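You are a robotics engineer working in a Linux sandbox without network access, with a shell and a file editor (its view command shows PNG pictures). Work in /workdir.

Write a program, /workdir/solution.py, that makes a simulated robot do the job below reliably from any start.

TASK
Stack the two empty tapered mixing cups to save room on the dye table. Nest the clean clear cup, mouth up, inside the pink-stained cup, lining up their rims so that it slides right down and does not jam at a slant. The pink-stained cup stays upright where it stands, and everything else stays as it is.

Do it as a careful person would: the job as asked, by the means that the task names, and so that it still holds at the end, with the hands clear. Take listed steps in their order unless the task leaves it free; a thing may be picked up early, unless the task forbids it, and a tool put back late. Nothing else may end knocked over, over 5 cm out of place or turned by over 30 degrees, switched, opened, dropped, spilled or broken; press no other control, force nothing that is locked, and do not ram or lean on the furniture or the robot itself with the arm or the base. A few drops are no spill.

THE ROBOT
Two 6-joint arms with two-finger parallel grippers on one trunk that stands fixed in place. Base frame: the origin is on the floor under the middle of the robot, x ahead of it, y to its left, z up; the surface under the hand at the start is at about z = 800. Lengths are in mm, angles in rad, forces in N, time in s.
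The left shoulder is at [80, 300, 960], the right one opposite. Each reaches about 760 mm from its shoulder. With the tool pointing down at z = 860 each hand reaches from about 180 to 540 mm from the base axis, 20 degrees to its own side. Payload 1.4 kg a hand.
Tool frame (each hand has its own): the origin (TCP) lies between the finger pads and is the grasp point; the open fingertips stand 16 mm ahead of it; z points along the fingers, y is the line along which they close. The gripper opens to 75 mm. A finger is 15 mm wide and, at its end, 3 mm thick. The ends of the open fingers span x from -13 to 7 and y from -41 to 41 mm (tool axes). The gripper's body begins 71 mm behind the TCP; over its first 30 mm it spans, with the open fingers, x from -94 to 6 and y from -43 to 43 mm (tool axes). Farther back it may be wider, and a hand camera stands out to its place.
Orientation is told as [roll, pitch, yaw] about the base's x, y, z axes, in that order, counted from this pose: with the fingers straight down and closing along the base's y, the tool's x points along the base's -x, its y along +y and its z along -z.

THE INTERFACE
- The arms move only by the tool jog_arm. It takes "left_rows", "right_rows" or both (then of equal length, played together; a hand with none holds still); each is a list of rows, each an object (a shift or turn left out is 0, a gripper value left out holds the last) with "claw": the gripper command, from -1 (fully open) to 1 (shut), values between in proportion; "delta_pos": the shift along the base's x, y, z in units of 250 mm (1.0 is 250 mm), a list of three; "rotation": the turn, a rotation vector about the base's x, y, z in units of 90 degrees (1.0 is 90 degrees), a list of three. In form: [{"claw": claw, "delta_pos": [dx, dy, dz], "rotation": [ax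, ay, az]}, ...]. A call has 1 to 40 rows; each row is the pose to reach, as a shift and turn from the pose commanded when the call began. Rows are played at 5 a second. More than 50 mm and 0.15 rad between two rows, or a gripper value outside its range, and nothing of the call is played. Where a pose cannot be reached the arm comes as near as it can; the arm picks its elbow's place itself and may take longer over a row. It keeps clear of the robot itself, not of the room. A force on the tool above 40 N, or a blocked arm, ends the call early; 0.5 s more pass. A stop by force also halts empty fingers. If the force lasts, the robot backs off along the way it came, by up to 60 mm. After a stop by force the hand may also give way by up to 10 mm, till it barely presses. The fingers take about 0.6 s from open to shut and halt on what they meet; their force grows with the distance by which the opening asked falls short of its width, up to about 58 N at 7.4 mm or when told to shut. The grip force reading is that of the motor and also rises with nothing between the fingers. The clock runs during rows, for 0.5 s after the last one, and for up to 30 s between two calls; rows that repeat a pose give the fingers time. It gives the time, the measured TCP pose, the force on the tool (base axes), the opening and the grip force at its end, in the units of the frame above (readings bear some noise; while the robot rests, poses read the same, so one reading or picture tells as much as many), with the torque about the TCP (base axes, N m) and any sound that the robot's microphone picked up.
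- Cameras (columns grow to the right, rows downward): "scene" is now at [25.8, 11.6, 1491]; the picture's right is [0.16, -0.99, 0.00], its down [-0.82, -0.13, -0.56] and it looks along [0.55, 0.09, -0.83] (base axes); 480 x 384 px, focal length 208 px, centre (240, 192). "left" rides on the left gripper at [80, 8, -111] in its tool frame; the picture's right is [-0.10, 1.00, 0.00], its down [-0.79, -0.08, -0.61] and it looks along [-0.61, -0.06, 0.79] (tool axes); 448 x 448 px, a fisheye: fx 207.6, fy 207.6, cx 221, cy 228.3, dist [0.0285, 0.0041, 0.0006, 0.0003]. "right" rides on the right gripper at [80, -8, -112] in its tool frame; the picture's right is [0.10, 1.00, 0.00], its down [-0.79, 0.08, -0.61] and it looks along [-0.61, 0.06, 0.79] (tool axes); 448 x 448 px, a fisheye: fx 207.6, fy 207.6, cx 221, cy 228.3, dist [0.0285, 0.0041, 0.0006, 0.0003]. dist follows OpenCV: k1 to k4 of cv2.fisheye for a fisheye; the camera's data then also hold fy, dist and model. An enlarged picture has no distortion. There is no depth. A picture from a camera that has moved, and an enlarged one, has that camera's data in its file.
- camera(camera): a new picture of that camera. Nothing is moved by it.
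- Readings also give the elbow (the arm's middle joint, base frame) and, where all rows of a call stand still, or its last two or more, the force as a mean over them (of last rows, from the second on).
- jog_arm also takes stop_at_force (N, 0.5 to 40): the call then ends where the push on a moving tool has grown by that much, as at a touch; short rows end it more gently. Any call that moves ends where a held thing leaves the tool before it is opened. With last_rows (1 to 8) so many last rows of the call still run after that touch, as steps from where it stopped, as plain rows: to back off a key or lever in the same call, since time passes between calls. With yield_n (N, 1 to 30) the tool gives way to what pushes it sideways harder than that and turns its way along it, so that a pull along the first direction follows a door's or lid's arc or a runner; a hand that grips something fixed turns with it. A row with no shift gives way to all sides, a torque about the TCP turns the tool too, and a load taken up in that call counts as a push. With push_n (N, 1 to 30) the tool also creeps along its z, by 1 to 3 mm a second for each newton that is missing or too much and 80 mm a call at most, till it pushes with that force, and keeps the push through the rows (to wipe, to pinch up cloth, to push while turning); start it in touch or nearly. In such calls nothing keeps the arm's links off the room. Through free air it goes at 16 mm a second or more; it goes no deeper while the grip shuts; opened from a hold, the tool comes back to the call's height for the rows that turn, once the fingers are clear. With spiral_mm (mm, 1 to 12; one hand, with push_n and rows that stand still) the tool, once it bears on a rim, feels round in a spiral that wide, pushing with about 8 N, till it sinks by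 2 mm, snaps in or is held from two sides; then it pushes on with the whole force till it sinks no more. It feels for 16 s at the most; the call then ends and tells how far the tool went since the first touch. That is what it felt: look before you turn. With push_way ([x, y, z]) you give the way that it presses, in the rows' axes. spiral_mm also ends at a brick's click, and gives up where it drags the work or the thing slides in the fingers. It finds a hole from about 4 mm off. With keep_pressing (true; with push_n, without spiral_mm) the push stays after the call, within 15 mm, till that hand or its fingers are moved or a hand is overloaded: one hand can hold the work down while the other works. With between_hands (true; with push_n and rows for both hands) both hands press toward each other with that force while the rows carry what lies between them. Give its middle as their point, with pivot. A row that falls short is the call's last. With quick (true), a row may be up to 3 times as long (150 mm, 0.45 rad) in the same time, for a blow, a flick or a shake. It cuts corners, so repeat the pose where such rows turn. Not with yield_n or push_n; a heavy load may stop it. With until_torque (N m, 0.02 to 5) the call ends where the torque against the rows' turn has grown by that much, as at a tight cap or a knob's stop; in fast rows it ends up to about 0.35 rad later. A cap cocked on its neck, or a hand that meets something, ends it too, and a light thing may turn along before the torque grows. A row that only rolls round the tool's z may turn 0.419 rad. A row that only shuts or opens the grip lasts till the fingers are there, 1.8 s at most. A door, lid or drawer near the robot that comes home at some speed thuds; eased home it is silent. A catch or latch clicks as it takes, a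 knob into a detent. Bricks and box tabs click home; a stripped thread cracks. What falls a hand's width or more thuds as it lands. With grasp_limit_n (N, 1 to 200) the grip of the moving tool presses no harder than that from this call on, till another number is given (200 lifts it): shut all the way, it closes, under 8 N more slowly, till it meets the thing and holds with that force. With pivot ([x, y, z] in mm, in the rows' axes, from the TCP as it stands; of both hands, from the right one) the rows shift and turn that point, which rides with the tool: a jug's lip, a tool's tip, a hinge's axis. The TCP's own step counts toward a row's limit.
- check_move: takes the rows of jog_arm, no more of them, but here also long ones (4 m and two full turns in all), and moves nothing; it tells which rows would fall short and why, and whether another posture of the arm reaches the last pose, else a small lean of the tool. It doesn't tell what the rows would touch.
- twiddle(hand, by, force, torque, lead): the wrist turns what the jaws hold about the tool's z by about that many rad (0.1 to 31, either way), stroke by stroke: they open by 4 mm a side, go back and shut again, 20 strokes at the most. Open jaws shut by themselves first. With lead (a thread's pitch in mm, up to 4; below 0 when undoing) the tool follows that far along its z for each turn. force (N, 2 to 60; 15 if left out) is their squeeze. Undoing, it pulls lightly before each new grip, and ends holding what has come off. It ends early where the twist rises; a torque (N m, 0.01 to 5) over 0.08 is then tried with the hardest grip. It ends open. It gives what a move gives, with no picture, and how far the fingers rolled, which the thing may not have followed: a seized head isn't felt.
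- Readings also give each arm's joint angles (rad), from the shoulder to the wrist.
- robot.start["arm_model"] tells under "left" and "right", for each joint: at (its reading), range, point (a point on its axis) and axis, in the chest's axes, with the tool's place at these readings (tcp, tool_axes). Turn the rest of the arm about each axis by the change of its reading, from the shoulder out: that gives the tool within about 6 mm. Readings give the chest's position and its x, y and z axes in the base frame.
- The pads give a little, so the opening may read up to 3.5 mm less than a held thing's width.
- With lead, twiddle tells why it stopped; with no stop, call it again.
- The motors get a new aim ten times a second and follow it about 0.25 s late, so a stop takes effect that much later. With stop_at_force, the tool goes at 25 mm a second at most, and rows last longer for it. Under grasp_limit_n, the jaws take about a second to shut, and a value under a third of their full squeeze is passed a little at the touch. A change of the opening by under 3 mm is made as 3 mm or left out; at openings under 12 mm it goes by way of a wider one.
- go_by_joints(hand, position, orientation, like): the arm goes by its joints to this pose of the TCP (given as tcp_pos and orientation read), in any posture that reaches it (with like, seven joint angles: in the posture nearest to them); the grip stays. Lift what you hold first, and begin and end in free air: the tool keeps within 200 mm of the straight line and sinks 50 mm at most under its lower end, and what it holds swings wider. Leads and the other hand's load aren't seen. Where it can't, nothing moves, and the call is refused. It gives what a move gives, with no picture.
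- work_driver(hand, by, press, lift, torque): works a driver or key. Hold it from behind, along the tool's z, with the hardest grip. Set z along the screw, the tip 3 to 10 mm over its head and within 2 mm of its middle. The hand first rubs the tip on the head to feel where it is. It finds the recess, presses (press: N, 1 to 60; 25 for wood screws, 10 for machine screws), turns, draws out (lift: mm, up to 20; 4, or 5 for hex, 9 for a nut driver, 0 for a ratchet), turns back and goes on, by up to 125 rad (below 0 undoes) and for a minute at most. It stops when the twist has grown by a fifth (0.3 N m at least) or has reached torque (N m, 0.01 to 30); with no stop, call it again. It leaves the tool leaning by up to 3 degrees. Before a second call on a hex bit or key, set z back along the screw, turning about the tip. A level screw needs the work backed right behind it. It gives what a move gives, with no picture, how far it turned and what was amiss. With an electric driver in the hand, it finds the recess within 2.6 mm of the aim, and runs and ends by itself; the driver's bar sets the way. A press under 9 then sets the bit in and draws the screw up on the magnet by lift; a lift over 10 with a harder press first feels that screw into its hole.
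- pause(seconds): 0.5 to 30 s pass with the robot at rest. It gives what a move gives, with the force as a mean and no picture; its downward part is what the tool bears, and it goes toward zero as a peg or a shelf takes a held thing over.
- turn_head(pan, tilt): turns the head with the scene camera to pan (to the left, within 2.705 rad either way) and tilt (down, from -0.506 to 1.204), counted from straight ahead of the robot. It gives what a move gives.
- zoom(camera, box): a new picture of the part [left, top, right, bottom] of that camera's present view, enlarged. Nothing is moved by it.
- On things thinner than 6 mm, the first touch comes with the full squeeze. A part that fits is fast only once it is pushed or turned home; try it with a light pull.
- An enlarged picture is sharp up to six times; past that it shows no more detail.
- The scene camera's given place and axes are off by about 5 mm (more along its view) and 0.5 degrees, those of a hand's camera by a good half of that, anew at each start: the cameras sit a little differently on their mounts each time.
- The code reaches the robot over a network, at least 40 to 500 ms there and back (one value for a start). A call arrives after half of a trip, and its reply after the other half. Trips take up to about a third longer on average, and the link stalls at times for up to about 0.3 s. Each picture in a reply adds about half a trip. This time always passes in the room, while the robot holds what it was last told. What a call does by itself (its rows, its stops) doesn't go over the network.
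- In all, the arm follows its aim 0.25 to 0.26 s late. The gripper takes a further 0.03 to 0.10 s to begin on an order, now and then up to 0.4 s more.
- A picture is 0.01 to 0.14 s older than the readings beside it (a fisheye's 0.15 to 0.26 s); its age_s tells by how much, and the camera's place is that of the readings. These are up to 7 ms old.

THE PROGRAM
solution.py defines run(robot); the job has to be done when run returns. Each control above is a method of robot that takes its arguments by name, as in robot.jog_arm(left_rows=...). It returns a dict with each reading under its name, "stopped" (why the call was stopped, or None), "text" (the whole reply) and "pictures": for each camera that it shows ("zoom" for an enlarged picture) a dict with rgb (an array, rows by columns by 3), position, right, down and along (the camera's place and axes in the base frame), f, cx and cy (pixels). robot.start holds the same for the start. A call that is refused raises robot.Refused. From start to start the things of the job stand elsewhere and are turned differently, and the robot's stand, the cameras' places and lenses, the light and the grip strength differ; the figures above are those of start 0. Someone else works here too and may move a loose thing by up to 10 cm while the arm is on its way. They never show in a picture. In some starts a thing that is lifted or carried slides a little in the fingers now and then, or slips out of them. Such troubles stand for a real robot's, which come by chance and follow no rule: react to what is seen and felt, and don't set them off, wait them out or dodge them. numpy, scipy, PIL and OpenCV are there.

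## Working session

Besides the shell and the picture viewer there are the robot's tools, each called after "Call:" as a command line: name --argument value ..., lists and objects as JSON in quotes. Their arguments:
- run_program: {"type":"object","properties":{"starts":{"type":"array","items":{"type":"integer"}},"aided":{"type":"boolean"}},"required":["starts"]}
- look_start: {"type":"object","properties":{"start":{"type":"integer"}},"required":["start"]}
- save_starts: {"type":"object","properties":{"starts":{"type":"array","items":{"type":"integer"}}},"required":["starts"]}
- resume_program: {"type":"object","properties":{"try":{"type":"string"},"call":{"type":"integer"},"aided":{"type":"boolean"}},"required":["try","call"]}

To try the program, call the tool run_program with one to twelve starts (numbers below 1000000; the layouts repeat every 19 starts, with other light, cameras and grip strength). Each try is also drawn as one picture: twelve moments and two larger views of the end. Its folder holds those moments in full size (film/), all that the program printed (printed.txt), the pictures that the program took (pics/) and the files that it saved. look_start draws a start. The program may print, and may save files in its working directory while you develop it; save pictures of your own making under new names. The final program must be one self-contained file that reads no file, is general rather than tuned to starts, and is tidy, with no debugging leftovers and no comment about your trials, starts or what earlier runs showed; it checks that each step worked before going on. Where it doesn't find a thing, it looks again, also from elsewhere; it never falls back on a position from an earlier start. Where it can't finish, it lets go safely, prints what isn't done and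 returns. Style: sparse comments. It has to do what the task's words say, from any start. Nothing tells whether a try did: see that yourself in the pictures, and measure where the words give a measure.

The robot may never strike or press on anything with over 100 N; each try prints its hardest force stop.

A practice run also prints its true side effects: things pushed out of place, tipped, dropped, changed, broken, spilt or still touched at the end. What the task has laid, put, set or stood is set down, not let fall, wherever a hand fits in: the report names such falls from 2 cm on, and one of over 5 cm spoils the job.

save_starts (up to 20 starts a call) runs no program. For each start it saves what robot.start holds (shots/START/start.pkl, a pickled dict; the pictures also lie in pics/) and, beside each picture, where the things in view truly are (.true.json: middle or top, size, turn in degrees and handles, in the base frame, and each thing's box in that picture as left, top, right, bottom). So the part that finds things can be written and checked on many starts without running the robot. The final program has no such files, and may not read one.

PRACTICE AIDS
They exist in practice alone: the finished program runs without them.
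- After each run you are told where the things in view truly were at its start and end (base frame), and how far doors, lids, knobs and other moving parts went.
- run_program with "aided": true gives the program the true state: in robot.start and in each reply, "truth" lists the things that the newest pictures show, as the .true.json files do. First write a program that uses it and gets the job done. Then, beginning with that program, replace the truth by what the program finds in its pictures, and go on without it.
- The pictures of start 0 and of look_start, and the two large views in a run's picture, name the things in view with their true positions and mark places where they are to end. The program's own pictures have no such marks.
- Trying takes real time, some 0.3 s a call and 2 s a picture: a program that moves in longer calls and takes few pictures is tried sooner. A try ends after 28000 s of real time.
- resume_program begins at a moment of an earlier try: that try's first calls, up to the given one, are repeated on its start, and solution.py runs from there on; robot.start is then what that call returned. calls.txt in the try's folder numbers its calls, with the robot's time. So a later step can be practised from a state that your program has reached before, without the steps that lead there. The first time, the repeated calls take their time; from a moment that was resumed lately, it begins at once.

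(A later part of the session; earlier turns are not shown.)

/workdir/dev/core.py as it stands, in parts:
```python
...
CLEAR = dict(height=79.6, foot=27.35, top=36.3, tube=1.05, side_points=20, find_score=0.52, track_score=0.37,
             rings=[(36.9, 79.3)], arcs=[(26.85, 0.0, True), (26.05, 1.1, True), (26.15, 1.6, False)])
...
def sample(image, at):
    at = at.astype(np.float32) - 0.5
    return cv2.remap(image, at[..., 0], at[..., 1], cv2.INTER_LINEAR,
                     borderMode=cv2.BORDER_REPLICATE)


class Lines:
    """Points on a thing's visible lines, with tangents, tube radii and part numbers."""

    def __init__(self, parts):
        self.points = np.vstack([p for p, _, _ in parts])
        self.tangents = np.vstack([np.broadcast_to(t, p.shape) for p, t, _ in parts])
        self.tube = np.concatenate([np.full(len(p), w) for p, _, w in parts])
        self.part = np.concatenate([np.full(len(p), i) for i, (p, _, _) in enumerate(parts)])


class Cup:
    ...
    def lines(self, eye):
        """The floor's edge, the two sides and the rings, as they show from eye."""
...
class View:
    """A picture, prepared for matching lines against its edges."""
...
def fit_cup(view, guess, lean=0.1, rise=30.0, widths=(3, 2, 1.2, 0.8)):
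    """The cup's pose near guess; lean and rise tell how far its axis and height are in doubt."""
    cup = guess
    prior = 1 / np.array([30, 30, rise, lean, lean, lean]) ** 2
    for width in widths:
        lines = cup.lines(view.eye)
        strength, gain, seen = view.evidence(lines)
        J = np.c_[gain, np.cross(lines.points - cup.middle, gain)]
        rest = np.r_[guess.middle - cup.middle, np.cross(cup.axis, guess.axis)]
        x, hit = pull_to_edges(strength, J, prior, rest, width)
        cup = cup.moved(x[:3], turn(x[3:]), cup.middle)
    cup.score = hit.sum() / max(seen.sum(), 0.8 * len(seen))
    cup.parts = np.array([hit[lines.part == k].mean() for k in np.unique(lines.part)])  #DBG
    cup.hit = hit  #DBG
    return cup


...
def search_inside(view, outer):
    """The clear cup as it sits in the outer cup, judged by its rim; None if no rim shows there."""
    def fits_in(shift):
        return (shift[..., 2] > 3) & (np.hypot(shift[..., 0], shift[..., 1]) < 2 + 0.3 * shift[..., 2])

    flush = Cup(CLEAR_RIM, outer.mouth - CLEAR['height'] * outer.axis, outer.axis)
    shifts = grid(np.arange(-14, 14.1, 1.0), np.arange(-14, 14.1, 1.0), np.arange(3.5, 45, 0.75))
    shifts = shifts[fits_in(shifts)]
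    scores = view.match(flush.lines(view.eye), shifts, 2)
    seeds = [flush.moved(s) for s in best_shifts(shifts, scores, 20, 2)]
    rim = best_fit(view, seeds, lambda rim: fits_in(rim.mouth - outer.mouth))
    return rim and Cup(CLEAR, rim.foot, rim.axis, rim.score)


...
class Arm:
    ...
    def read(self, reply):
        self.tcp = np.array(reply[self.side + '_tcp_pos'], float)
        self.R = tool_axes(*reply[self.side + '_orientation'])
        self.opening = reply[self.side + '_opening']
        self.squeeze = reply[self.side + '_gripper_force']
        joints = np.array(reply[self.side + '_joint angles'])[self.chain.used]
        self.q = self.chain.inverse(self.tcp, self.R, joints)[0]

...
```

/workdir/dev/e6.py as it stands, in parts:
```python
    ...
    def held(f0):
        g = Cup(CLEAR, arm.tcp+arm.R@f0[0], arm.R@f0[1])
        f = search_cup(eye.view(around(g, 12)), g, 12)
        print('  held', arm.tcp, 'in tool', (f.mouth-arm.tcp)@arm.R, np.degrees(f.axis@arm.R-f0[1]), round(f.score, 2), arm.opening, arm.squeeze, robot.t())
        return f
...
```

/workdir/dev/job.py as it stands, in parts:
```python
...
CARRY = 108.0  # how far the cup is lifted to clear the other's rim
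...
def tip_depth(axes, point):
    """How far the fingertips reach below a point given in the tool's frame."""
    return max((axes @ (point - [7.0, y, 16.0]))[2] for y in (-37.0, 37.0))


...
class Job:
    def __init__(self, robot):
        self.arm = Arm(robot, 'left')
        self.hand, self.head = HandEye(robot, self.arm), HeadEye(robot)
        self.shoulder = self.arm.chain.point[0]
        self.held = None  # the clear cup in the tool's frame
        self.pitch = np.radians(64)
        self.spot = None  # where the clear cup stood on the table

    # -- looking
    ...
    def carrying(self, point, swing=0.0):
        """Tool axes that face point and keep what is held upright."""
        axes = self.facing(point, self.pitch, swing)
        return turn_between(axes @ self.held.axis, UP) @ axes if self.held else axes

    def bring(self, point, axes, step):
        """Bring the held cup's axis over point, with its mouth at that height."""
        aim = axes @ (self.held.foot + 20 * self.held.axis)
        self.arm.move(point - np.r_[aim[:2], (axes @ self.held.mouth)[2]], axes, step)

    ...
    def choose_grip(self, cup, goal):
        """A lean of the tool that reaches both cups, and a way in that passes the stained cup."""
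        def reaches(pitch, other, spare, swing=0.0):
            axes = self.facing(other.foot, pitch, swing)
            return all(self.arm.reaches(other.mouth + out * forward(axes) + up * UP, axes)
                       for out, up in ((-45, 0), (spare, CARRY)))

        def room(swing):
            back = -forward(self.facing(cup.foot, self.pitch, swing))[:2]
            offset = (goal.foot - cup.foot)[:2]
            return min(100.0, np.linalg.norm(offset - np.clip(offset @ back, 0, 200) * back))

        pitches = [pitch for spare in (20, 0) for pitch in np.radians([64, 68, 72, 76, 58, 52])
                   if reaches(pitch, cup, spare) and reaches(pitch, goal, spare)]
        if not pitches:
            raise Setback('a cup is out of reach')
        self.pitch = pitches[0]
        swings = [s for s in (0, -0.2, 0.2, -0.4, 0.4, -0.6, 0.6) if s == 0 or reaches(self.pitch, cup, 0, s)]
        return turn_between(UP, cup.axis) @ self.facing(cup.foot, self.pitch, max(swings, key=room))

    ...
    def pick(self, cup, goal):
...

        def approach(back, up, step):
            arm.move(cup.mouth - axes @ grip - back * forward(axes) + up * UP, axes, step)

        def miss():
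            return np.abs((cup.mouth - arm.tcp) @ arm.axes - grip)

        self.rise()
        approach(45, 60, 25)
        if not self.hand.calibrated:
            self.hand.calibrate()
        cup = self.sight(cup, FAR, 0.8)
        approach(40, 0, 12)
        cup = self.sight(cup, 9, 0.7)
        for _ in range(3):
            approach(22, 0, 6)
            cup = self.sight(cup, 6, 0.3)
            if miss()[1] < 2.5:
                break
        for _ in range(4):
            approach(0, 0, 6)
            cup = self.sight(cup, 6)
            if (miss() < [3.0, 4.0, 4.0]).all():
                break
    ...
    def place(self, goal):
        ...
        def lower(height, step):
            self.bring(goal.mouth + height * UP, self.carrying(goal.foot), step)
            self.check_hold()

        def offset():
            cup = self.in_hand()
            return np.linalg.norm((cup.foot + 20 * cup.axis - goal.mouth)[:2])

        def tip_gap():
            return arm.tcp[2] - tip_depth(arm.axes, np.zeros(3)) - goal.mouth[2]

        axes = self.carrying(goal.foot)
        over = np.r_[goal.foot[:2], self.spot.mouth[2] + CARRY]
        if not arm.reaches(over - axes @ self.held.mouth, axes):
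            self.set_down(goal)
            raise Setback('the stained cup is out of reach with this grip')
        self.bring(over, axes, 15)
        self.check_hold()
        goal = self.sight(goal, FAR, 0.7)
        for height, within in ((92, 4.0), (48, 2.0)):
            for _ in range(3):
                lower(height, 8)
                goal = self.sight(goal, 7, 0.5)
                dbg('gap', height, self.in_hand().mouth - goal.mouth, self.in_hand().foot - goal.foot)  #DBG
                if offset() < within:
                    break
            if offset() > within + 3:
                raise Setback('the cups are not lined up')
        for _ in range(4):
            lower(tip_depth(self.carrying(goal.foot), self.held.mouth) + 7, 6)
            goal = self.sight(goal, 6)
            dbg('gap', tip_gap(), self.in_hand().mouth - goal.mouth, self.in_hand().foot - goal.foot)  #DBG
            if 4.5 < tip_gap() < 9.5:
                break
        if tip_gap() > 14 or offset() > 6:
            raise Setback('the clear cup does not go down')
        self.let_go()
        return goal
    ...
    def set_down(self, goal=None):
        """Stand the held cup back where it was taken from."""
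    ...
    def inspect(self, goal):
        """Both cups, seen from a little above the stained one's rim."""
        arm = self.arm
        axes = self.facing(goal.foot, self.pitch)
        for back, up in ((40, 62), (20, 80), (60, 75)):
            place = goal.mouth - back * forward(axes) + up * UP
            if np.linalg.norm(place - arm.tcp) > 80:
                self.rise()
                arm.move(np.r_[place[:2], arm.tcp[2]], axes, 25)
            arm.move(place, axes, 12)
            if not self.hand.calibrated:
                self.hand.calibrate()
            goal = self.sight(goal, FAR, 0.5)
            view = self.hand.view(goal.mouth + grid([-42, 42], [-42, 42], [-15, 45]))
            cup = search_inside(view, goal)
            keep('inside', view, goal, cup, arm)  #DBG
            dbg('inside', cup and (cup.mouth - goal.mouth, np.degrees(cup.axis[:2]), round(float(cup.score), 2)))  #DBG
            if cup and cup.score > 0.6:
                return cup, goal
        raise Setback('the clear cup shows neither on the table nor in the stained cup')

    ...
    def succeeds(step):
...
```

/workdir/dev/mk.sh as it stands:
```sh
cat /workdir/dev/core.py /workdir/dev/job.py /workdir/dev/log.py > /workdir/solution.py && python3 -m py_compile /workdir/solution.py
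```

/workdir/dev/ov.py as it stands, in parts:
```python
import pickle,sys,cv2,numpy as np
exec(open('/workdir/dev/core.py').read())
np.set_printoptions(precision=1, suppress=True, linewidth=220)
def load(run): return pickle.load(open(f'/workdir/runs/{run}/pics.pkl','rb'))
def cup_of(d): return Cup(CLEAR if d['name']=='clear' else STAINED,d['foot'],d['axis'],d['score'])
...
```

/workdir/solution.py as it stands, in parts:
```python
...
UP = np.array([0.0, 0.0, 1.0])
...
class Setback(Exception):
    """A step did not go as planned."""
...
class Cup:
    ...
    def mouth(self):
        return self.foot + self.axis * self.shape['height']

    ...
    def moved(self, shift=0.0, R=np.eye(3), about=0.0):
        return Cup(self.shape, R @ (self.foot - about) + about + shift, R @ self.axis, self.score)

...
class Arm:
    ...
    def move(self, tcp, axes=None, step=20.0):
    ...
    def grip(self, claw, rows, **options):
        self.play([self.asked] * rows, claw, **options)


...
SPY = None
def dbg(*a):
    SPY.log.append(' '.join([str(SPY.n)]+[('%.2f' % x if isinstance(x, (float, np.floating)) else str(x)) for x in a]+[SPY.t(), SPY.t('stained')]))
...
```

View /tmp/a.png

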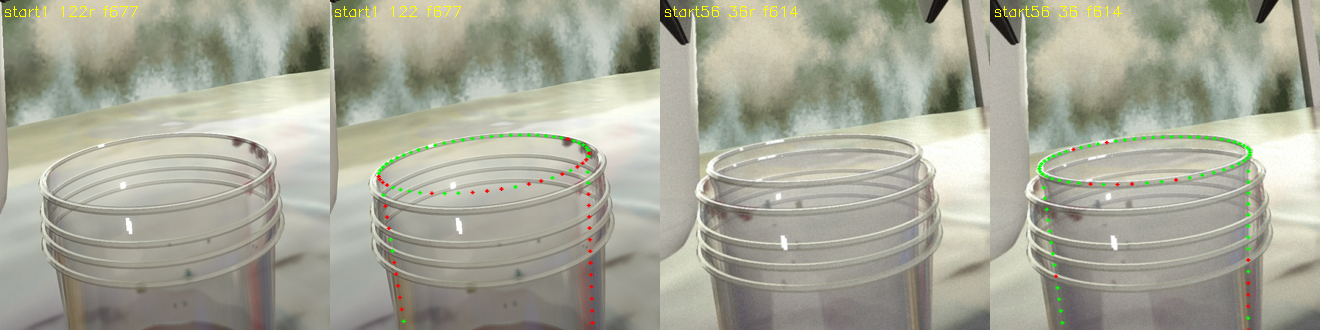

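```bash
cd /workdir; python3 - <<'EOF'
c=open('dev/core.py').read()
c=c.replace("""    cup.score = hit.sum() / max(seen.sum(), 0.8 * len(seen))
    cup.parts = np.array([hit[lines.part == k].mean() for k in np.unique(lines.part)])  #DBG
    cup.hit = hit  #DBG
""","""    cup.score, cup.hit = hit.sum() / max(seen.sum(), 0.8 * len(seen)), hit
""")
c=c.replace("""    return rim and Cup(CLEAR, rim.foot, rim.axis, rim.score)
""","""    if rim:
        near_and_far = np.roll(rim.hit, len(rim.hit) // 4).reshape(2, -1).mean(1)
        return Cup(CLEAR, rim.foot, rim.axis, near_and_far.min())
""")
c=c.replace("""        self.part = np.concatenate([np.full(len(p), i) for i, (p, _, _) in enumerate(parts)])
""","").replace("with tangents, tube radii and part numbers.","with their tangents and tube radii.")
open('dev/core.py','w').write(c)
EOF
cat > dev/t6.py <<'EOF'
import sys,glob,pickle
exec(open('/workdir/dev/ov.py').read().split("if __name__")[0])
T,F=[],[]
for run in sorted(glob.glob('/workdir/runs/01[6789]_*')):
    try: D=pickle.load(open(run+'/pics.pkl','rb'))
    except Exception: continue
    for d in D:
        if d['tag']=='inside':
            c=search_inside(View(d['pic']),cup_of(d['guess']))
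            (F if run.endswith('019_start1') else T).append(round(100*c.score) if c else 0)
print(sorted(T),sorted(F))
EOF
python3 dev/t6.py
```

```text
[62, 62, 65, 67, 68, 69, 69, 70, 71, 72, 72, 73, 73, 75, 75, 75, 75, 76, 76, 76, 77, 77, 77, 77, 77, 78, 79, 79, 80, 80, 80, 80, 81, 81, 82, 83, 84] [25, 34, 37, 37, 43, 45]
```

```bash
cd /workdir; python3 - <<'EOF'
j=open('dev/job.py').read()
j=j.replace("if cup and cup.score > 0.6:","if cup and cup.score > 0.54:")
j=j.replace("approach(45, 60, 25)","approach(45, 68, 25)")
j=j.replace("""        self.pitch = np.radians(64)
""","""        self.pitch = np.radians(64)
        self.swing = 0.0  # the hand's turn from the line between shoulder and cup
""")
j=j.replace("""        swings = [s for s in (0, -0.2, 0.2, -0.4, 0.4, -0.6, 0.6) if s == 0 or reaches(self.pitch, cup, 0, s)]
""","""        swings = [s for s in (self.swing, 0, -0.2, 0.2, -0.4, 0.4, -0.6, 0.6)
                  if s == 0 or reaches(self.pitch, cup, 0, s)]
""")
j=j.replace("""            self.bring(goal.mouth + height * UP, self.carrying(goal.foot), step)
""","""            self.bring(goal.mouth + height * UP, self.carrying(goal.foot, swing), step)
""")
j=j.replace("""        axes = self.carrying(goal.foot)
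        over = np.r_[goal.foot[:2], self.spot.mouth[2] + CARRY]
        if not arm.reaches(over - axes @ self.held.mouth, axes):
            self.set_down(goal)
            raise Setback('the stained cup is out of reach with this grip')
""","""        over = np.r_[goal.foot[:2], self.spot.mouth[2] + CARRY]
        for swing in (self.swing, 0.0):
            axes = self.carrying(goal.foot, swing)
            if arm.reaches(over - axes @ self.held.mouth, axes):
                break
        else:
            self.set_down(goal)
            raise Setback('the stained cup is out of reach with this grip')
""")
j=j.replace("lower(tip_depth(self.carrying(goal.foot), self.held.mouth) + 7, 6)","lower(tip_depth(arm.axes, self.held.mouth) + 7.5, 6)")
j=j.replace("""    for _ in range(3):
        if succeeds(job.attempt):""","""    for job.swing in (0.0, 0.0, 0.2, -0.2, 0.0, 0.2):
        if succeeds(job.attempt):""")
open('dev/job.py','w').write(j)
EOF
cat > dev/moved.py <<'EOF'

_survey, _sight = Job.survey, Job.sight
def survey(self):
    cup, goal = _survey(self)
    if 'rng' not in self.__dict__:
        self.rng = np.random.default_rng(int(SPY.start['pictures']['scene']['rgb'].sum()) % 9973); self.k = 0; self.dropped = False
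    a, r = self.rng.uniform(0, 2*np.pi), self.rng.uniform(30, 100); d = np.array([r*np.cos(a), r*np.sin(a), 0]); self.k += 1
    if self.k == 1: cup = cup.moved(d); dbg('FAKE clear', d)
    if self.k == 2 or (self.k == 1 and False): goal = goal.moved(d); dbg('FAKE stained', d)
    return cup, goal
def sight(self, guess, reach, trust=0.0):
    c = _sight(self, guess, reach, trust)
    if reach == 7 and not self.dropped:
        self.dropped = True; a, r = self.rng.uniform(0, 2*np.pi), self.rng.uniform(10, 22)
        self.arm.move(self.arm.tcp+[r*np.cos(a), r*np.sin(a), 0]); self.arm.grip(-1, 4); self.arm.grip(1, 8); SPY.zoom(camera='scene', box=[100, 100, 380, 324]); dbg('DROP', r)
    return c
Job.survey, Job.sight = survey, sight
EOF
sh dev/mk.sh; cat dev/moved.py >> solution.py; python3 -m py_compile solution.py
```

```text
(no output)
```

Call:
run_program --starts '[11,12,14,15,17,18]' --aided true

```text
start 11: the program ran to its end; ended at 455 s after 253 calls; force stops 0; side effects: cup tipped; picture: runs/020_start11/film.png
truly, at the start (base frame, mm): clear mixing cup middle [452.0, -99.0, 840.0], turned -11.0 degrees; stained mixing cup middle [599.0, 36.0, 841.0], turned 73.0 degrees; jar lid middle [351.0, -300.0, 888.0], turned -90.0 degrees; lemon yellow dye jar middle [351.0, -300.0, 846.0], turned -90.0 degrees; jar lid middle [399.0, -367.0, 888.0], turned -90.0 degrees; white cotton square middle [414.0, 232.0, 801.0], its own corners [[280.0, 353.0, 802.0], [288.0, 116.0, 801.0], [531.0, 119.0, 801.0], [524.0, 356.0, 802.0]], 100% lying open; turquoise dye jar middle [399.0, -367.0, 846.0], turned -90.0 degrees; round dye tub middle [396.0, -501.0, 846.0], turned -80.0 degrees; pink cloth bundle middle [396.0, -502.0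, 834.0]; jar lid middle [377.0, -218.0, 888.0], turned -90.0 degrees; fuchsia dye jar middle [377.0, -218.0, 846.0], turned -90.0 degrees; fuchsia dye bottle middle [506.0, -336.0, 885.0], turned -90.0 degrees; nozzle cap middle [506.0, -336.0, 982.0], turned -90.0 degrees; yellow dye bottle middle [502.0, -267.0, 885.0], turned -90.0 degrees; nozzle cap middle [502.0, -267.0, 982.0], turned -90.0 degrees; red nozzle tip middle [502.0, -267.0, 1003.0], turned -90.0 degrees
truly, at the end (base frame, mm): clear mixing cup middle [606.0, 37.0, 900.0], turned 26.0 degrees; stained mixing cup middle [597.0, 36.0, 841.0], turned 74.0 degrees; jar lid middle [351.0, -300.0, 888.0], turned -90.0 degrees; lemon yellow dye jar middle [351.0, -300.0, 846.0], turned -90.0 degrees; jar lid middle [399.0, -367.0, 888.0], turned -90.0 degrees; turquoise dye jar middle [399.0, -367.0, 846.0], turned -90.0 degrees; round dye tub middle [396.0, -501.0, 846.0], turned -80.0 degrees; pink cloth bundle middle [396.0, -502.0, 834.0]; jar lid middle [377.0, -218.0, 888.0], turned -90.0 degrees; fuchsia dye jar middle [377.0, -218.0, 846.0], turned -90.0 degrees; white cotton square middle [414.0, 232.0, 801.0], its own corners [[280.0, 353.0, 802.0], [288.0, 116.0, 801.0], [531.0, 119.0, 801.0], [524.0, 356.0, 802.0]], 100% lying open; fuchsia dye bottle middle [506.0, -336.0, 885.0], turned -90.0 degrees; nozzle cap middle [506.0, -336.0, 982.0], turned -90.0 degrees; yellow dye bottle middle [502.0, -267.0, 885.0], turned -90.0 degrees; nozzle cap middle [502.0, -267.0, 982.0], turned -90.0 degrees; red nozzle tip middle [502.0, -267.0, 1003.0], turned -90.0 degrees
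Not done: the clear cup is not nested in the pink-stained cup, since the clear cup shows neither on the table nor in the stained cup

start 12: the program ran to its end; ended at 139 s after 75 calls; force stops 0; side effects: none; picture: runs/020_start12/film.png
truly, at the start (base frame, mm): clear mixing cup middle [640.0, -21.0, 840.0], turned 90.0 degrees; stained mixing cup middle [717.0, 127.0, 841.0], turned -98.0 degrees; jar lid middle [499.0, -267.0, 888.0], turned -90.0 degrees; jar lid middle [451.0, -200.0, 888.0], turned -90.0 degrees; turquoise dye jar middle [499.0, -267.0, 846.0], turned -90.0 degrees; lemon yellow dye jar middle [451.0, -200.0, 846.0], turned -90.0 degrees; white cotton square middle [514.0, 332.0, 801.0], its own corners [[380.0, 453.0, 802.0], [388.0, 216.0, 801.0], [631.0, 219.0, 801.0], [624.0, 456.0, 802.0]], 100% lying open; round dye tub middle [496.0, -401.0, 846.0], turned -80.0 degrees; pink cloth bundle middle [496.0, -402.0, 834.0]; jar lid middle [477.0, -118.0, 888.0], turned -90.0 degrees; fuchsia dye jar middle [477.0, -118.0, 846.0], turned -90.0 degrees; fuchsia dye bottle middle [606.0, -236.0, 885.0], turned -90.0 degrees; nozzle cap middle [606.0, -236.0, 982.0], turned -90.0 degrees; yellow dye bottle middle [602.0, -167.0, 885.0], turned -90.0 degrees; nozzle cap middle [602.0, -167.0, 982.0], turned -90.0 degrees; red nozzle tip middle [602.0, -167.0, 1003.0], turned -90.0 degrees
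truly, at the end (base frame, mm): clear mixing cup middle [718.0, 127.0, 850.0], turned 124.0 degrees; stained mixing cup middle [718.0, 126.0, 841.0], turned -105.0 degrees; jar lid middle [499.0, -267.0, 888.0], turned -90.0 degrees; jar lid middle [451.0, -200.0, 888.0], turned -90.0 degrees; turquoise dye jar middle [499.0, -267.0, 846.0], turned -90.0 degrees; lemon yellow dye jar middle [451.0, -200.0, 846.0], turned -90.0 degrees; round dye tub middle [496.0, -401.0, 846.0], turned -80.0 degrees; pink cloth bundle middle [496.0, -402.0, 834.0]; white cotton square middle [514.0, 332.0, 801.0], its own corners [[380.0, 453.0, 802.0], [388.0, 216.0, 801.0], [631.0, 219.0, 801.0], [624.0, 456.0, 802.0]], 100% lying open; jar lid middle [477.0, -118.0, 888.0], turned -90.0 degrees; fuchsia dye jar middle [477.0, -118.0, 846.0], turned -90.0 degrees; fuchsia dye bottle middle [606.0, -236.0, 885.0], turned -90.0 degrees; nozzle cap middle [606.0, -236.0, 982.0], turned -90.0 degrees; yellow dye bottle middle [602.0, -167.0, 885.0], turned -90.0 degrees; nozzle cap middle [602.0, -167.0, 982.0], turned -90.0 degrees; red nozzle tip middle [602.0, -167.0, 1003.0], turned -90.0 degrees
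The clear cup is nested in the pink-stained cup.

start 14: the program ran to its end; ended at 198 s after 97 calls; force stops 0; side effects: none; picture: runs/020_start14/film.png
truly, at the start (base frame, mm): clear mixing cup middle [571.0, -151.0, 840.0], turned -109.0 degrees; stained mixing cup middle [640.0, -49.0, 841.0], turned -86.0 degrees; jar lid middle [401.0, -300.0, 888.0], turned -90.0 degrees; lemon yellow dye jar middle [401.0, -300.0, 846.0], turned -90.0 degrees; white cotton square middle [464.0, 232.0, 801.0], its own corners [[330.0, 353.0, 802.0], [338.0, 116.0, 801.0], [581.0, 119.0, 801.0], [574.0, 356.0, 802.0]], 100% lying open; jar lid middle [427.0, -218.0, 888.0], turned -90.0 degrees; fuchsia dye jar middle [427.0, -218.0, 846.0], turned -90.0 degrees; turquoise dye jar middle [449.0, -367.0, 846.0], turned -90.0 degrees; yellow dye bottle middle [552.0, -267.0, 885.0], turned -90.0 degrees; round dye tub middle [446.0, -501.0, 846.0], turned -80.0 degrees; pink cloth bundle middle [446.0, -502.0, 834.0]; fuchsia dye bottle middle [556.0, -336.0, 885.0], turned -90.0 degrees; nozzle cap middle [552.0, -267.0, 982.0], turned -90.0 degrees; nozzle cap middle [556.0, -336.0, 982.0], turned -90.0 degrees; red nozzle tip middle [556.0, -336.0, 1003.0], turned -90.0 degrees; turquoise dye bottle middle [610.0, -295.0, 885.0], turned -90.0 degrees
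truly, at the end (base frame, mm): clear mixing cup middle [640.0, -50.0, 849.0], turned -93.0 degrees; stained mixing cup middle [640.0, -50.0, 841.0], turned -87.0 degrees; jar lid middle [401.0, -300.0, 888.0], turned -90.0 degrees; lemon yellow dye jar middle [401.0, -300.0, 846.0], turned -90.0 degrees; jar lid middle [427.0, -218.0, 888.0], turned -90.0 degrees; fuchsia dye jar middle [427.0, -218.0, 846.0], turned -90.0 degrees; jar lid middle [449.0, -367.0, 888.0], turned -90.0 degrees; turquoise dye jar middle [449.0, -367.0, 846.0], turned -90.0 degrees; white cotton square middle [464.0, 232.0, 801.0], its own corners [[330.0, 353.0, 802.0], [338.0, 116.0, 801.0], [581.0, 119.0, 801.0], [574.0, 356.0, 802.0]], 100% lying open; round dye tub middle [446.0, -501.0, 846.0], turned -80.0 degrees; yellow dye bottle middle [552.0, -267.0, 885.0], turned -90.0 degrees; pink cloth bundle middle [446.0, -502.0, 834.0]; fuchsia dye bottle middle [556.0, -336.0, 885.0], turned -90.0 degrees; nozzle cap middle [552.0, -267.0, 982.0], turned -90.0 degrees; nozzle cap middle [556.0, -336.0, 982.0], turned -90.0 degrees; red nozzle tip middle [556.0, -336.0, 1003.0], turned -90.0 degrees
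The clear cup is nested in the pink-stained cup.

start 15: the program ran to its end; ended at 224 s after 98 calls; force stops 0; side effects: none; picture: runs/020_start15/film.png
truly, at the start (base frame, mm): clear mixing cup middle [516.0, -110.0, 840.0], turned 162.0 degrees; stained mixing cup middle [581.0, 15.0, 841.0], turned -160.0 degrees; jar lid middle [351.0, -300.0, 888.0], turned -90.0 degrees; lemon yellow dye jar middle [351.0, -300.0, 846.0], turned -90.0 degrees; jar lid middle [399.0, -367.0, 888.0], turned -90.0 degrees; white cotton square middle [414.0, 232.0, 801.0], its own corners [[280.0, 353.0, 802.0], [288.0, 116.0, 801.0], [531.0, 119.0, 801.0], [524.0, 356.0, 802.0]], 100% lying open; turquoise dye jar middle [399.0, -367.0, 846.0], turned -90.0 degrees; round dye tub middle [396.0, -501.0, 846.0], turned -80.0 degrees; pink cloth bundle middle [396.0, -502.0, 834.0]; jar lid middle [377.0, -218.0, 888.0], turned -90.0 degrees; fuchsia dye jar middle [377.0, -218.0, 846.0], turned -90.0 degrees; fuchsia dye bottle middle [506.0, -336.0, 885.0], turned -90.0 degrees; nozzle cap middle [506.0, -336.0, 982.0], turned -90.0 degrees; yellow dye bottle middle [502.0, -267.0, 885.0], turned -90.0 degrees; nozzle cap middle [502.0, -267.0, 982.0], turned -90.0 degrees; red nozzle tip middle [502.0, -267.0, 1003.0], turned -90.0 degrees
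truly, at the end (base frame, mm): clear mixing cup middle [580.0, 15.0, 850.0], turned -146.0 degrees; stained mixing cup middle [580.0, 16.0, 841.0], turned -160.0 degrees; jar lid middle [351.0, -300.0, 888.0], turned -90.0 degrees; lemon yellow dye jar middle [351.0, -300.0, 846.0], turned -90.0 degrees; jar lid middle [399.0, -367.0, 888.0], turned -90.0 degrees; turquoise dye jar middle [399.0, -367.0, 846.0], turned -90.0 degrees; round dye tub middle [396.0, -501.0, 846.0], turned -80.0 degrees; pink cloth bundle middle [396.0, -502.0, 834.0]; jar lid middle [377.0, -218.0, 888.0], turned -90.0 degrees; fuchsia dye jar middle [377.0, -218.0, 846.0], turned -90.0 degrees; white cotton square middle [414.0, 232.0, 801.0], its own corners [[280.0, 353.0, 802.0], [288.0, 116.0, 801.0], [531.0, 119.0, 801.0], [524.0, 356.0, 802.0]], 100% lying open; fuchsia dye bottle middle [506.0, -336.0, 885.0], turned -90.0 degrees; nozzle cap middle [506.0, -336.0, 982.0], turned -90.0 degrees; yellow dye bottle middle [502.0, -267.0, 885.0], turned -90.0 degrees; nozzle cap middle [502.0, -267.0, 982.0], turned -90.0 degrees; red nozzle tip middle [502.0, -267.0, 1003.0], turned -90.0 degrees
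The clear cup is nested in the pink-stained cup.

start 17: the program ran to its end; ended at 152 s after 74 calls; force stops 0; side effects: none; picture: runs/020_start17/film.png
truly, at the start (base frame, mm): clear mixing cup middle [525.0, -76.0, 840.0], turned 136.0 degrees; stained mixing cup middle [632.0, 37.0, 841.0], turned 104.0 degrees; jar lid middle [458.0, -299.0, 888.0], turned -89.0 degrees; lemon yellow dye jar middle [458.0, -299.0, 846.0], turned -89.0 degrees; jar lid middle [477.0, -218.0, 888.0], turned -90.0 degrees; jar lid middle [499.0, -367.0, 888.0], turned -91.0 degrees; fuchsia dye jar middle [477.0, -218.0, 846.0], turned -90.0 degrees; turquoise dye jar middle [499.0, -367.0, 846.0], turned -91.0 degrees; white cotton square middle [514.0, 232.0, 801.0], its own corners [[380.0, 353.0, 802.0], [388.0, 116.0, 801.0], [631.0, 119.0, 801.0], [624.0, 356.0, 802.0]], 100% lying open; yellow dye bottle middle [602.0, -267.0, 885.0], turned -90.0 degrees; fuchsia dye bottle middle [606.0, -336.0, 885.0], turned -90.0 degrees; nozzle cap middle [602.0, -267.0, 982.0], turned -90.0 degrees; nozzle cap middle [606.0, -336.0, 982.0], turned -90.0 degrees; round dye tub middle [496.0, -501.0, 846.0], turned -80.0 degrees; pink cloth bundle middle [496.0, -502.0, 834.0]; turquoise dye bottle middle [660.0, -295.0, 885.0], turned -90.0 degrees
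truly, at the end (base frame, mm): clear mixing cup middle [632.0, 37.0, 848.0], turned 153.0 degrees; stained mixing cup middle [632.0, 37.0, 841.0], turned 104.0 degrees; jar lid middle [458.0, -299.0, 888.0], turned -89.0 degrees; lemon yellow dye jar middle [458.0, -299.0, 846.0], turned -89.0 degrees; jar lid middle [477.0, -218.0, 888.0], turned -90.0 degrees; jar lid middle [499.0, -367.0, 888.0], turned -91.0 degrees; fuchsia dye jar middle [477.0, -218.0, 846.0], turned -90.0 degrees; turquoise dye jar middle [499.0, -367.0, 846.0], turned -91.0 degrees; white cotton square middle [514.0, 232.0, 801.0], its own corners [[380.0, 353.0, 802.0], [388.0, 116.0, 801.0], [631.0, 119.0, 801.0], [624.0, 356.0, 802.0]], 100% lying open; yellow dye bottle middle [602.0, -267.0, 885.0], turned -90.0 degrees; fuchsia dye bottle middle [606.0, -336.0, 885.0], turned -90.0 degrees; nozzle cap middle [602.0, -267.0, 982.0], turned -90.0 degrees; nozzle cap middle [606.0, -336.0, 982.0], turned -90.0 degrees; round dye tub middle [496.0, -501.0, 846.0], turned -80.0 degrees; pink cloth bundle middle [496.0, -502.0, 834.0]; turquoise dye bottle middle [660.0, -295.0, 885.0], turned -90.0 degrees
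The clear cup is nested in the pink-stained cup.

start 18: the program ran to its end; ended at 172 s after 83 calls; force stops 0; side effects: none; picture: runs/020_start18/film.png
truly, at the start (base frame, mm): clear mixing cup middle [468.0, -103.0, 840.0], turned 130.0 degrees; stained mixing cup middle [624.0, 3.0, 841.0], turned 56.0 degrees; jar lid middle [401.0, -300.0, 888.0], turned -90.0 degrees; lemon yellow dye jar middle [401.0, -300.0, 846.0], turned -90.0 degrees; white cotton square middle [464.0, 232.0, 801.0], its own corners [[330.0, 353.0, 802.0], [338.0, 116.0, 801.0], [581.0, 119.0, 801.0], [574.0, 356.0, 802.0]], 100% lying open; jar lid middle [427.0, -218.0, 888.0], turned -90.0 degrees; fuchsia dye jar middle [427.0, -218.0, 846.0], turned -90.0 degrees; jar lid middle [449.0, -367.0, 888.0], turned -90.0 degrees; turquoise dye jar middle [449.0, -367.0, 846.0], turned -90.0 degrees; yellow dye bottle middle [552.0, -267.0, 885.0], turned -90.0 degrees; round dye tub middle [446.0, -501.0, 846.0], turned -80.0 degrees; pink cloth bundle middle [446.0, -502.0, 834.0]; fuchsia dye bottle middle [556.0, -336.0, 885.0], turned -90.0 degrees; nozzle cap middle [552.0, -267.0, 982.0], turned -90.0 degrees; nozzle cap middle [556.0, -336.0, 982.0], turned -90.0 degrees; turquoise dye bottle middle [610.0, -295.0, 885.0], turned -90.0 degrees
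truly, at the end (base frame, mm): clear mixing cup middle [620.0, 5.0, 850.0], turned 144.0 degrees; stained mixing cup middle [620.0, 5.0, 841.0], turned 57.0 degrees; jar lid middle [401.0, -300.0, 888.0], turned -90.0 degrees; lemon yellow dye jar middle [401.0, -300.0, 846.0], turned -90.0 degrees; jar lid middle [427.0, -218.0, 888.0], turned -90.0 degrees; fuchsia dye jar middle [427.0, -218.0, 846.0], turned -90.0 degrees; jar lid middle [449.0, -367.0, 888.0], turned -90.0 degrees; turquoise dye jar middle [449.0, -367.0, 846.0], turned -90.0 degrees; white cotton square middle [464.0, 232.0, 801.0], its own corners [[330.0, 353.0, 802.0], [338.0, 116.0, 801.0], [581.0, 119.0, 801.0], [574.0, 356.0, 802.0]], 100% lying open; yellow dye bottle middle [552.0, -267.0, 885.0], turned -90.0 degrees; round dye tub middle [446.0, -501.0, 846.0], turned -80.0 degrees; pink cloth bundle middle [446.0, -502.0, 834.0]; fuchsia dye bottle middle [556.0, -336.0, 885.0], turned -90.0 degrees; nozzle cap middle [552.0, -267.0, 982.0], turned -90.0 degrees; nozzle cap middle [556.0, -336.0, 982.0], turned -90.0 degrees; turquoise dye bottle middle [610.0, -295.0, 885.0], turned -90.0 degrees
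The clear cup is nested in the pink-stained cup.
```

```bash
cd /workdir; for s in 11 12 14 15 17 18; do echo "== $s"; grep -E "FAKE|DROP|SETBACK|inside|STOP" runs/020_start$s/log.txt | sed 's/ \[s .*//; s/array//g' | cut -c1-120 | head -8; done;  python3 dev/ov.py 4 330 020_start11:$(grep inside runs/020_start11/log.txt | head -2 | awk '{printf "%dr,%dr,", $1-1,$1}' | sed 's/,$//')
```

```text
== 11
5 FAKE clear [ -3.  -35.9   0. ] [c [452, -99, 840] t0]
29 DROP 16.42 [c [606, 37, 900] t38]
30 SETBACK attempt the clear cup is not in the fingers [c [606, 37, 900] t38]
65 FAKE stained [  6.  -33.2   0. ] [c [606, 37, 900] t38]
69 inside (([ 3.8, -3.2, 25.2]), ([ 0.4, -1.7]), 0.18) [c [606, 37, 900] t38]
72 inside (([  0.5, -13.5,  39.9]), ([-0.1,  1.4]), 0.25) [c [606, 37, 900] t38]
75 inside (([-4.4, -5.5, 28.6]), ([-1.4, -1.7]), 0.27) [c [606, 37, 900] t38]
75 SETBACK attempt the clear cup shows neither on the table nor in the stained cup [c [606, 37, 900] t38]
== 12
5 FAKE clear [ 37.2 -40.3   0. ] [c [640, -21, 840] t0]
30 DROP 20.73 [c [718, 127, 850] t0]
31 SETBACK attempt the clear cup is not in the fingers [c [718, 127, 850] t0]
68 FAKE stained [-20.8 -24.1   0. ] [c [718, 127, 850] t0]
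73 inside (([0.9, 2.7, 6.3]), ([-1.3, -0. ]), 0.78) [c [718, 127, 850] t0]
== 14
5 FAKE clear [-76.8  50.9   0. ] [c [571, -151, 840] t0]
10 SETBACK attempt a cup is not where it was seen [c [571, -151, 840] t0]
19 FAKE stained [36.1 16.7  0. ] [c [571, -151, 840] t0]
35 SETBACK attempt a cup is not where it was seen [c [675, -22, 949] t1]
54 DROP 10.35 [c [640, -50, 849] t0]
55 SETBACK attempt the clear cup is not in the fingers [c [640, -50, 849] t0]
95 inside (([ 0.2, -1.2,  6.1]), ([-0.5, -0.4]), 0.68) [c [640, -50, 849] t0]
== 15
5 FAKE clear [-48.8   2.5   0. ] [c [516, -110, 840] t0]
10 SETBACK attempt a cup is not where it was seen [c [516, -110, 840] t0]
19 FAKE stained [-29.2  78.8   0. ] [c [516, -110, 840] t0]
37 SETBACK attempt a cup is not where it was seen [c [543, 92, 951] t1]
53 DROP 13.29 [c [580, 15, 850] t1]
54 SETBACK attempt the clear cup is not in the fingers [c [580, 15, 850] t1]
96 inside (([-0.4, -0.3,  6.8]), ([ 0.3, -0.9]), 0.77) [c [580, 15, 850] t1]
== 17
5 FAKE clear [ 55.2 -32.1   0. ] [c [525, -76, 840] t0]
10 SETBACK attempt a cup is not where it was seen [c [525, -76, 840] t0]
19 FAKE stained [-58.7 -42.6   0. ] [c [525, -76, 840] t0]
35 SETBACK attempt a cup is not where it was seen [c [571, 0, 948] t0]
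52 DROP 20.31 [c [624, 53, 923] t3]
72 inside (([0.2, 0.2, 4.8]), ([-1.1, -0. ]), 0.78) [c [632, 37, 848] t1]
== 18
5 FAKE clear [ -5.4 -32.7   0. ] [c [468, -103, 840] t0]
10 SETBACK attempt a cup is not where it was seen [c [468, -103, 840] t0]
19 FAKE stained [-46.5  40.4   0. ] [c [468, -103, 840] t0]
42 DROP 21.02 [c [620, 5, 850] t0]
43 SETBACK attempt the clear cup is not in the fingers [c [620, 5, 850] t0]
81 inside (([-1.2,  0.9,  6.3]), ([-1.1, -0.3]), 0.62) [c [620, 5, 850] t0]
```

View /tmp/a.png

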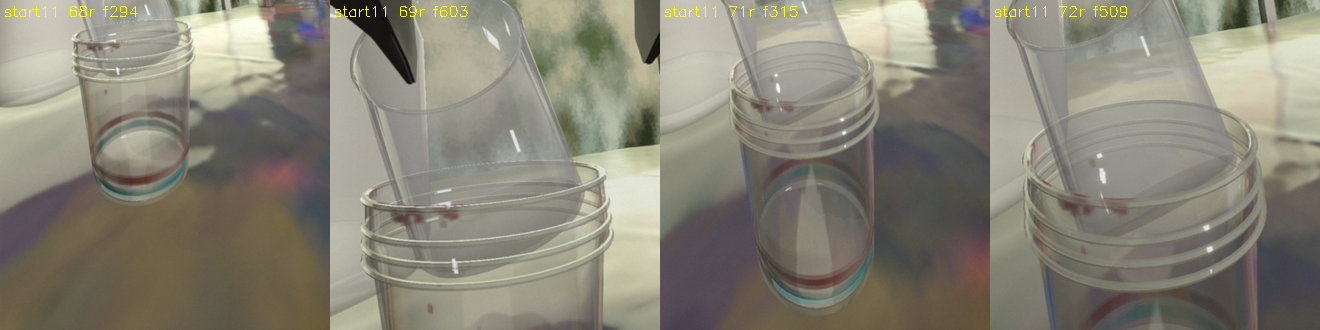

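```bash
cd /workdir; sh dev/mk.sh; python3 -c "
import random; random.seed(5)
L=[n for n in random.sample(range(100,1000000),120) if n%19 not in (3,4,8,13,16,17)]
for i in range(0,72,12): print(L[i:i+12])"
```

```text
[653259, 267953, 833920, 724085, 988330, 882488, 30514, 881268, 488340, 813751, 261250, 680599]
[54472, 944762, 164570, 491954, 399353, 107027, 601920, 261542, 13851, 766801, 428077, 293158]
[909696, 803021, 408454, 167457, 799036, 835969, 75525, 145608, 648042, 647545, 466544, 132953]
[138764, 913834, 5671, 219730, 811271, 226048, 174013, 303458, 328987, 208650, 565516, 710856]
[214826, 986784, 724290, 206542, 937256, 401938, 174117, 981349, 152879, 276726, 857206, 632506]
[614713, 3647, 625029, 742152, 325114, 858378, 321031, 331233, 193848, 495592, 184775, 59869]
```

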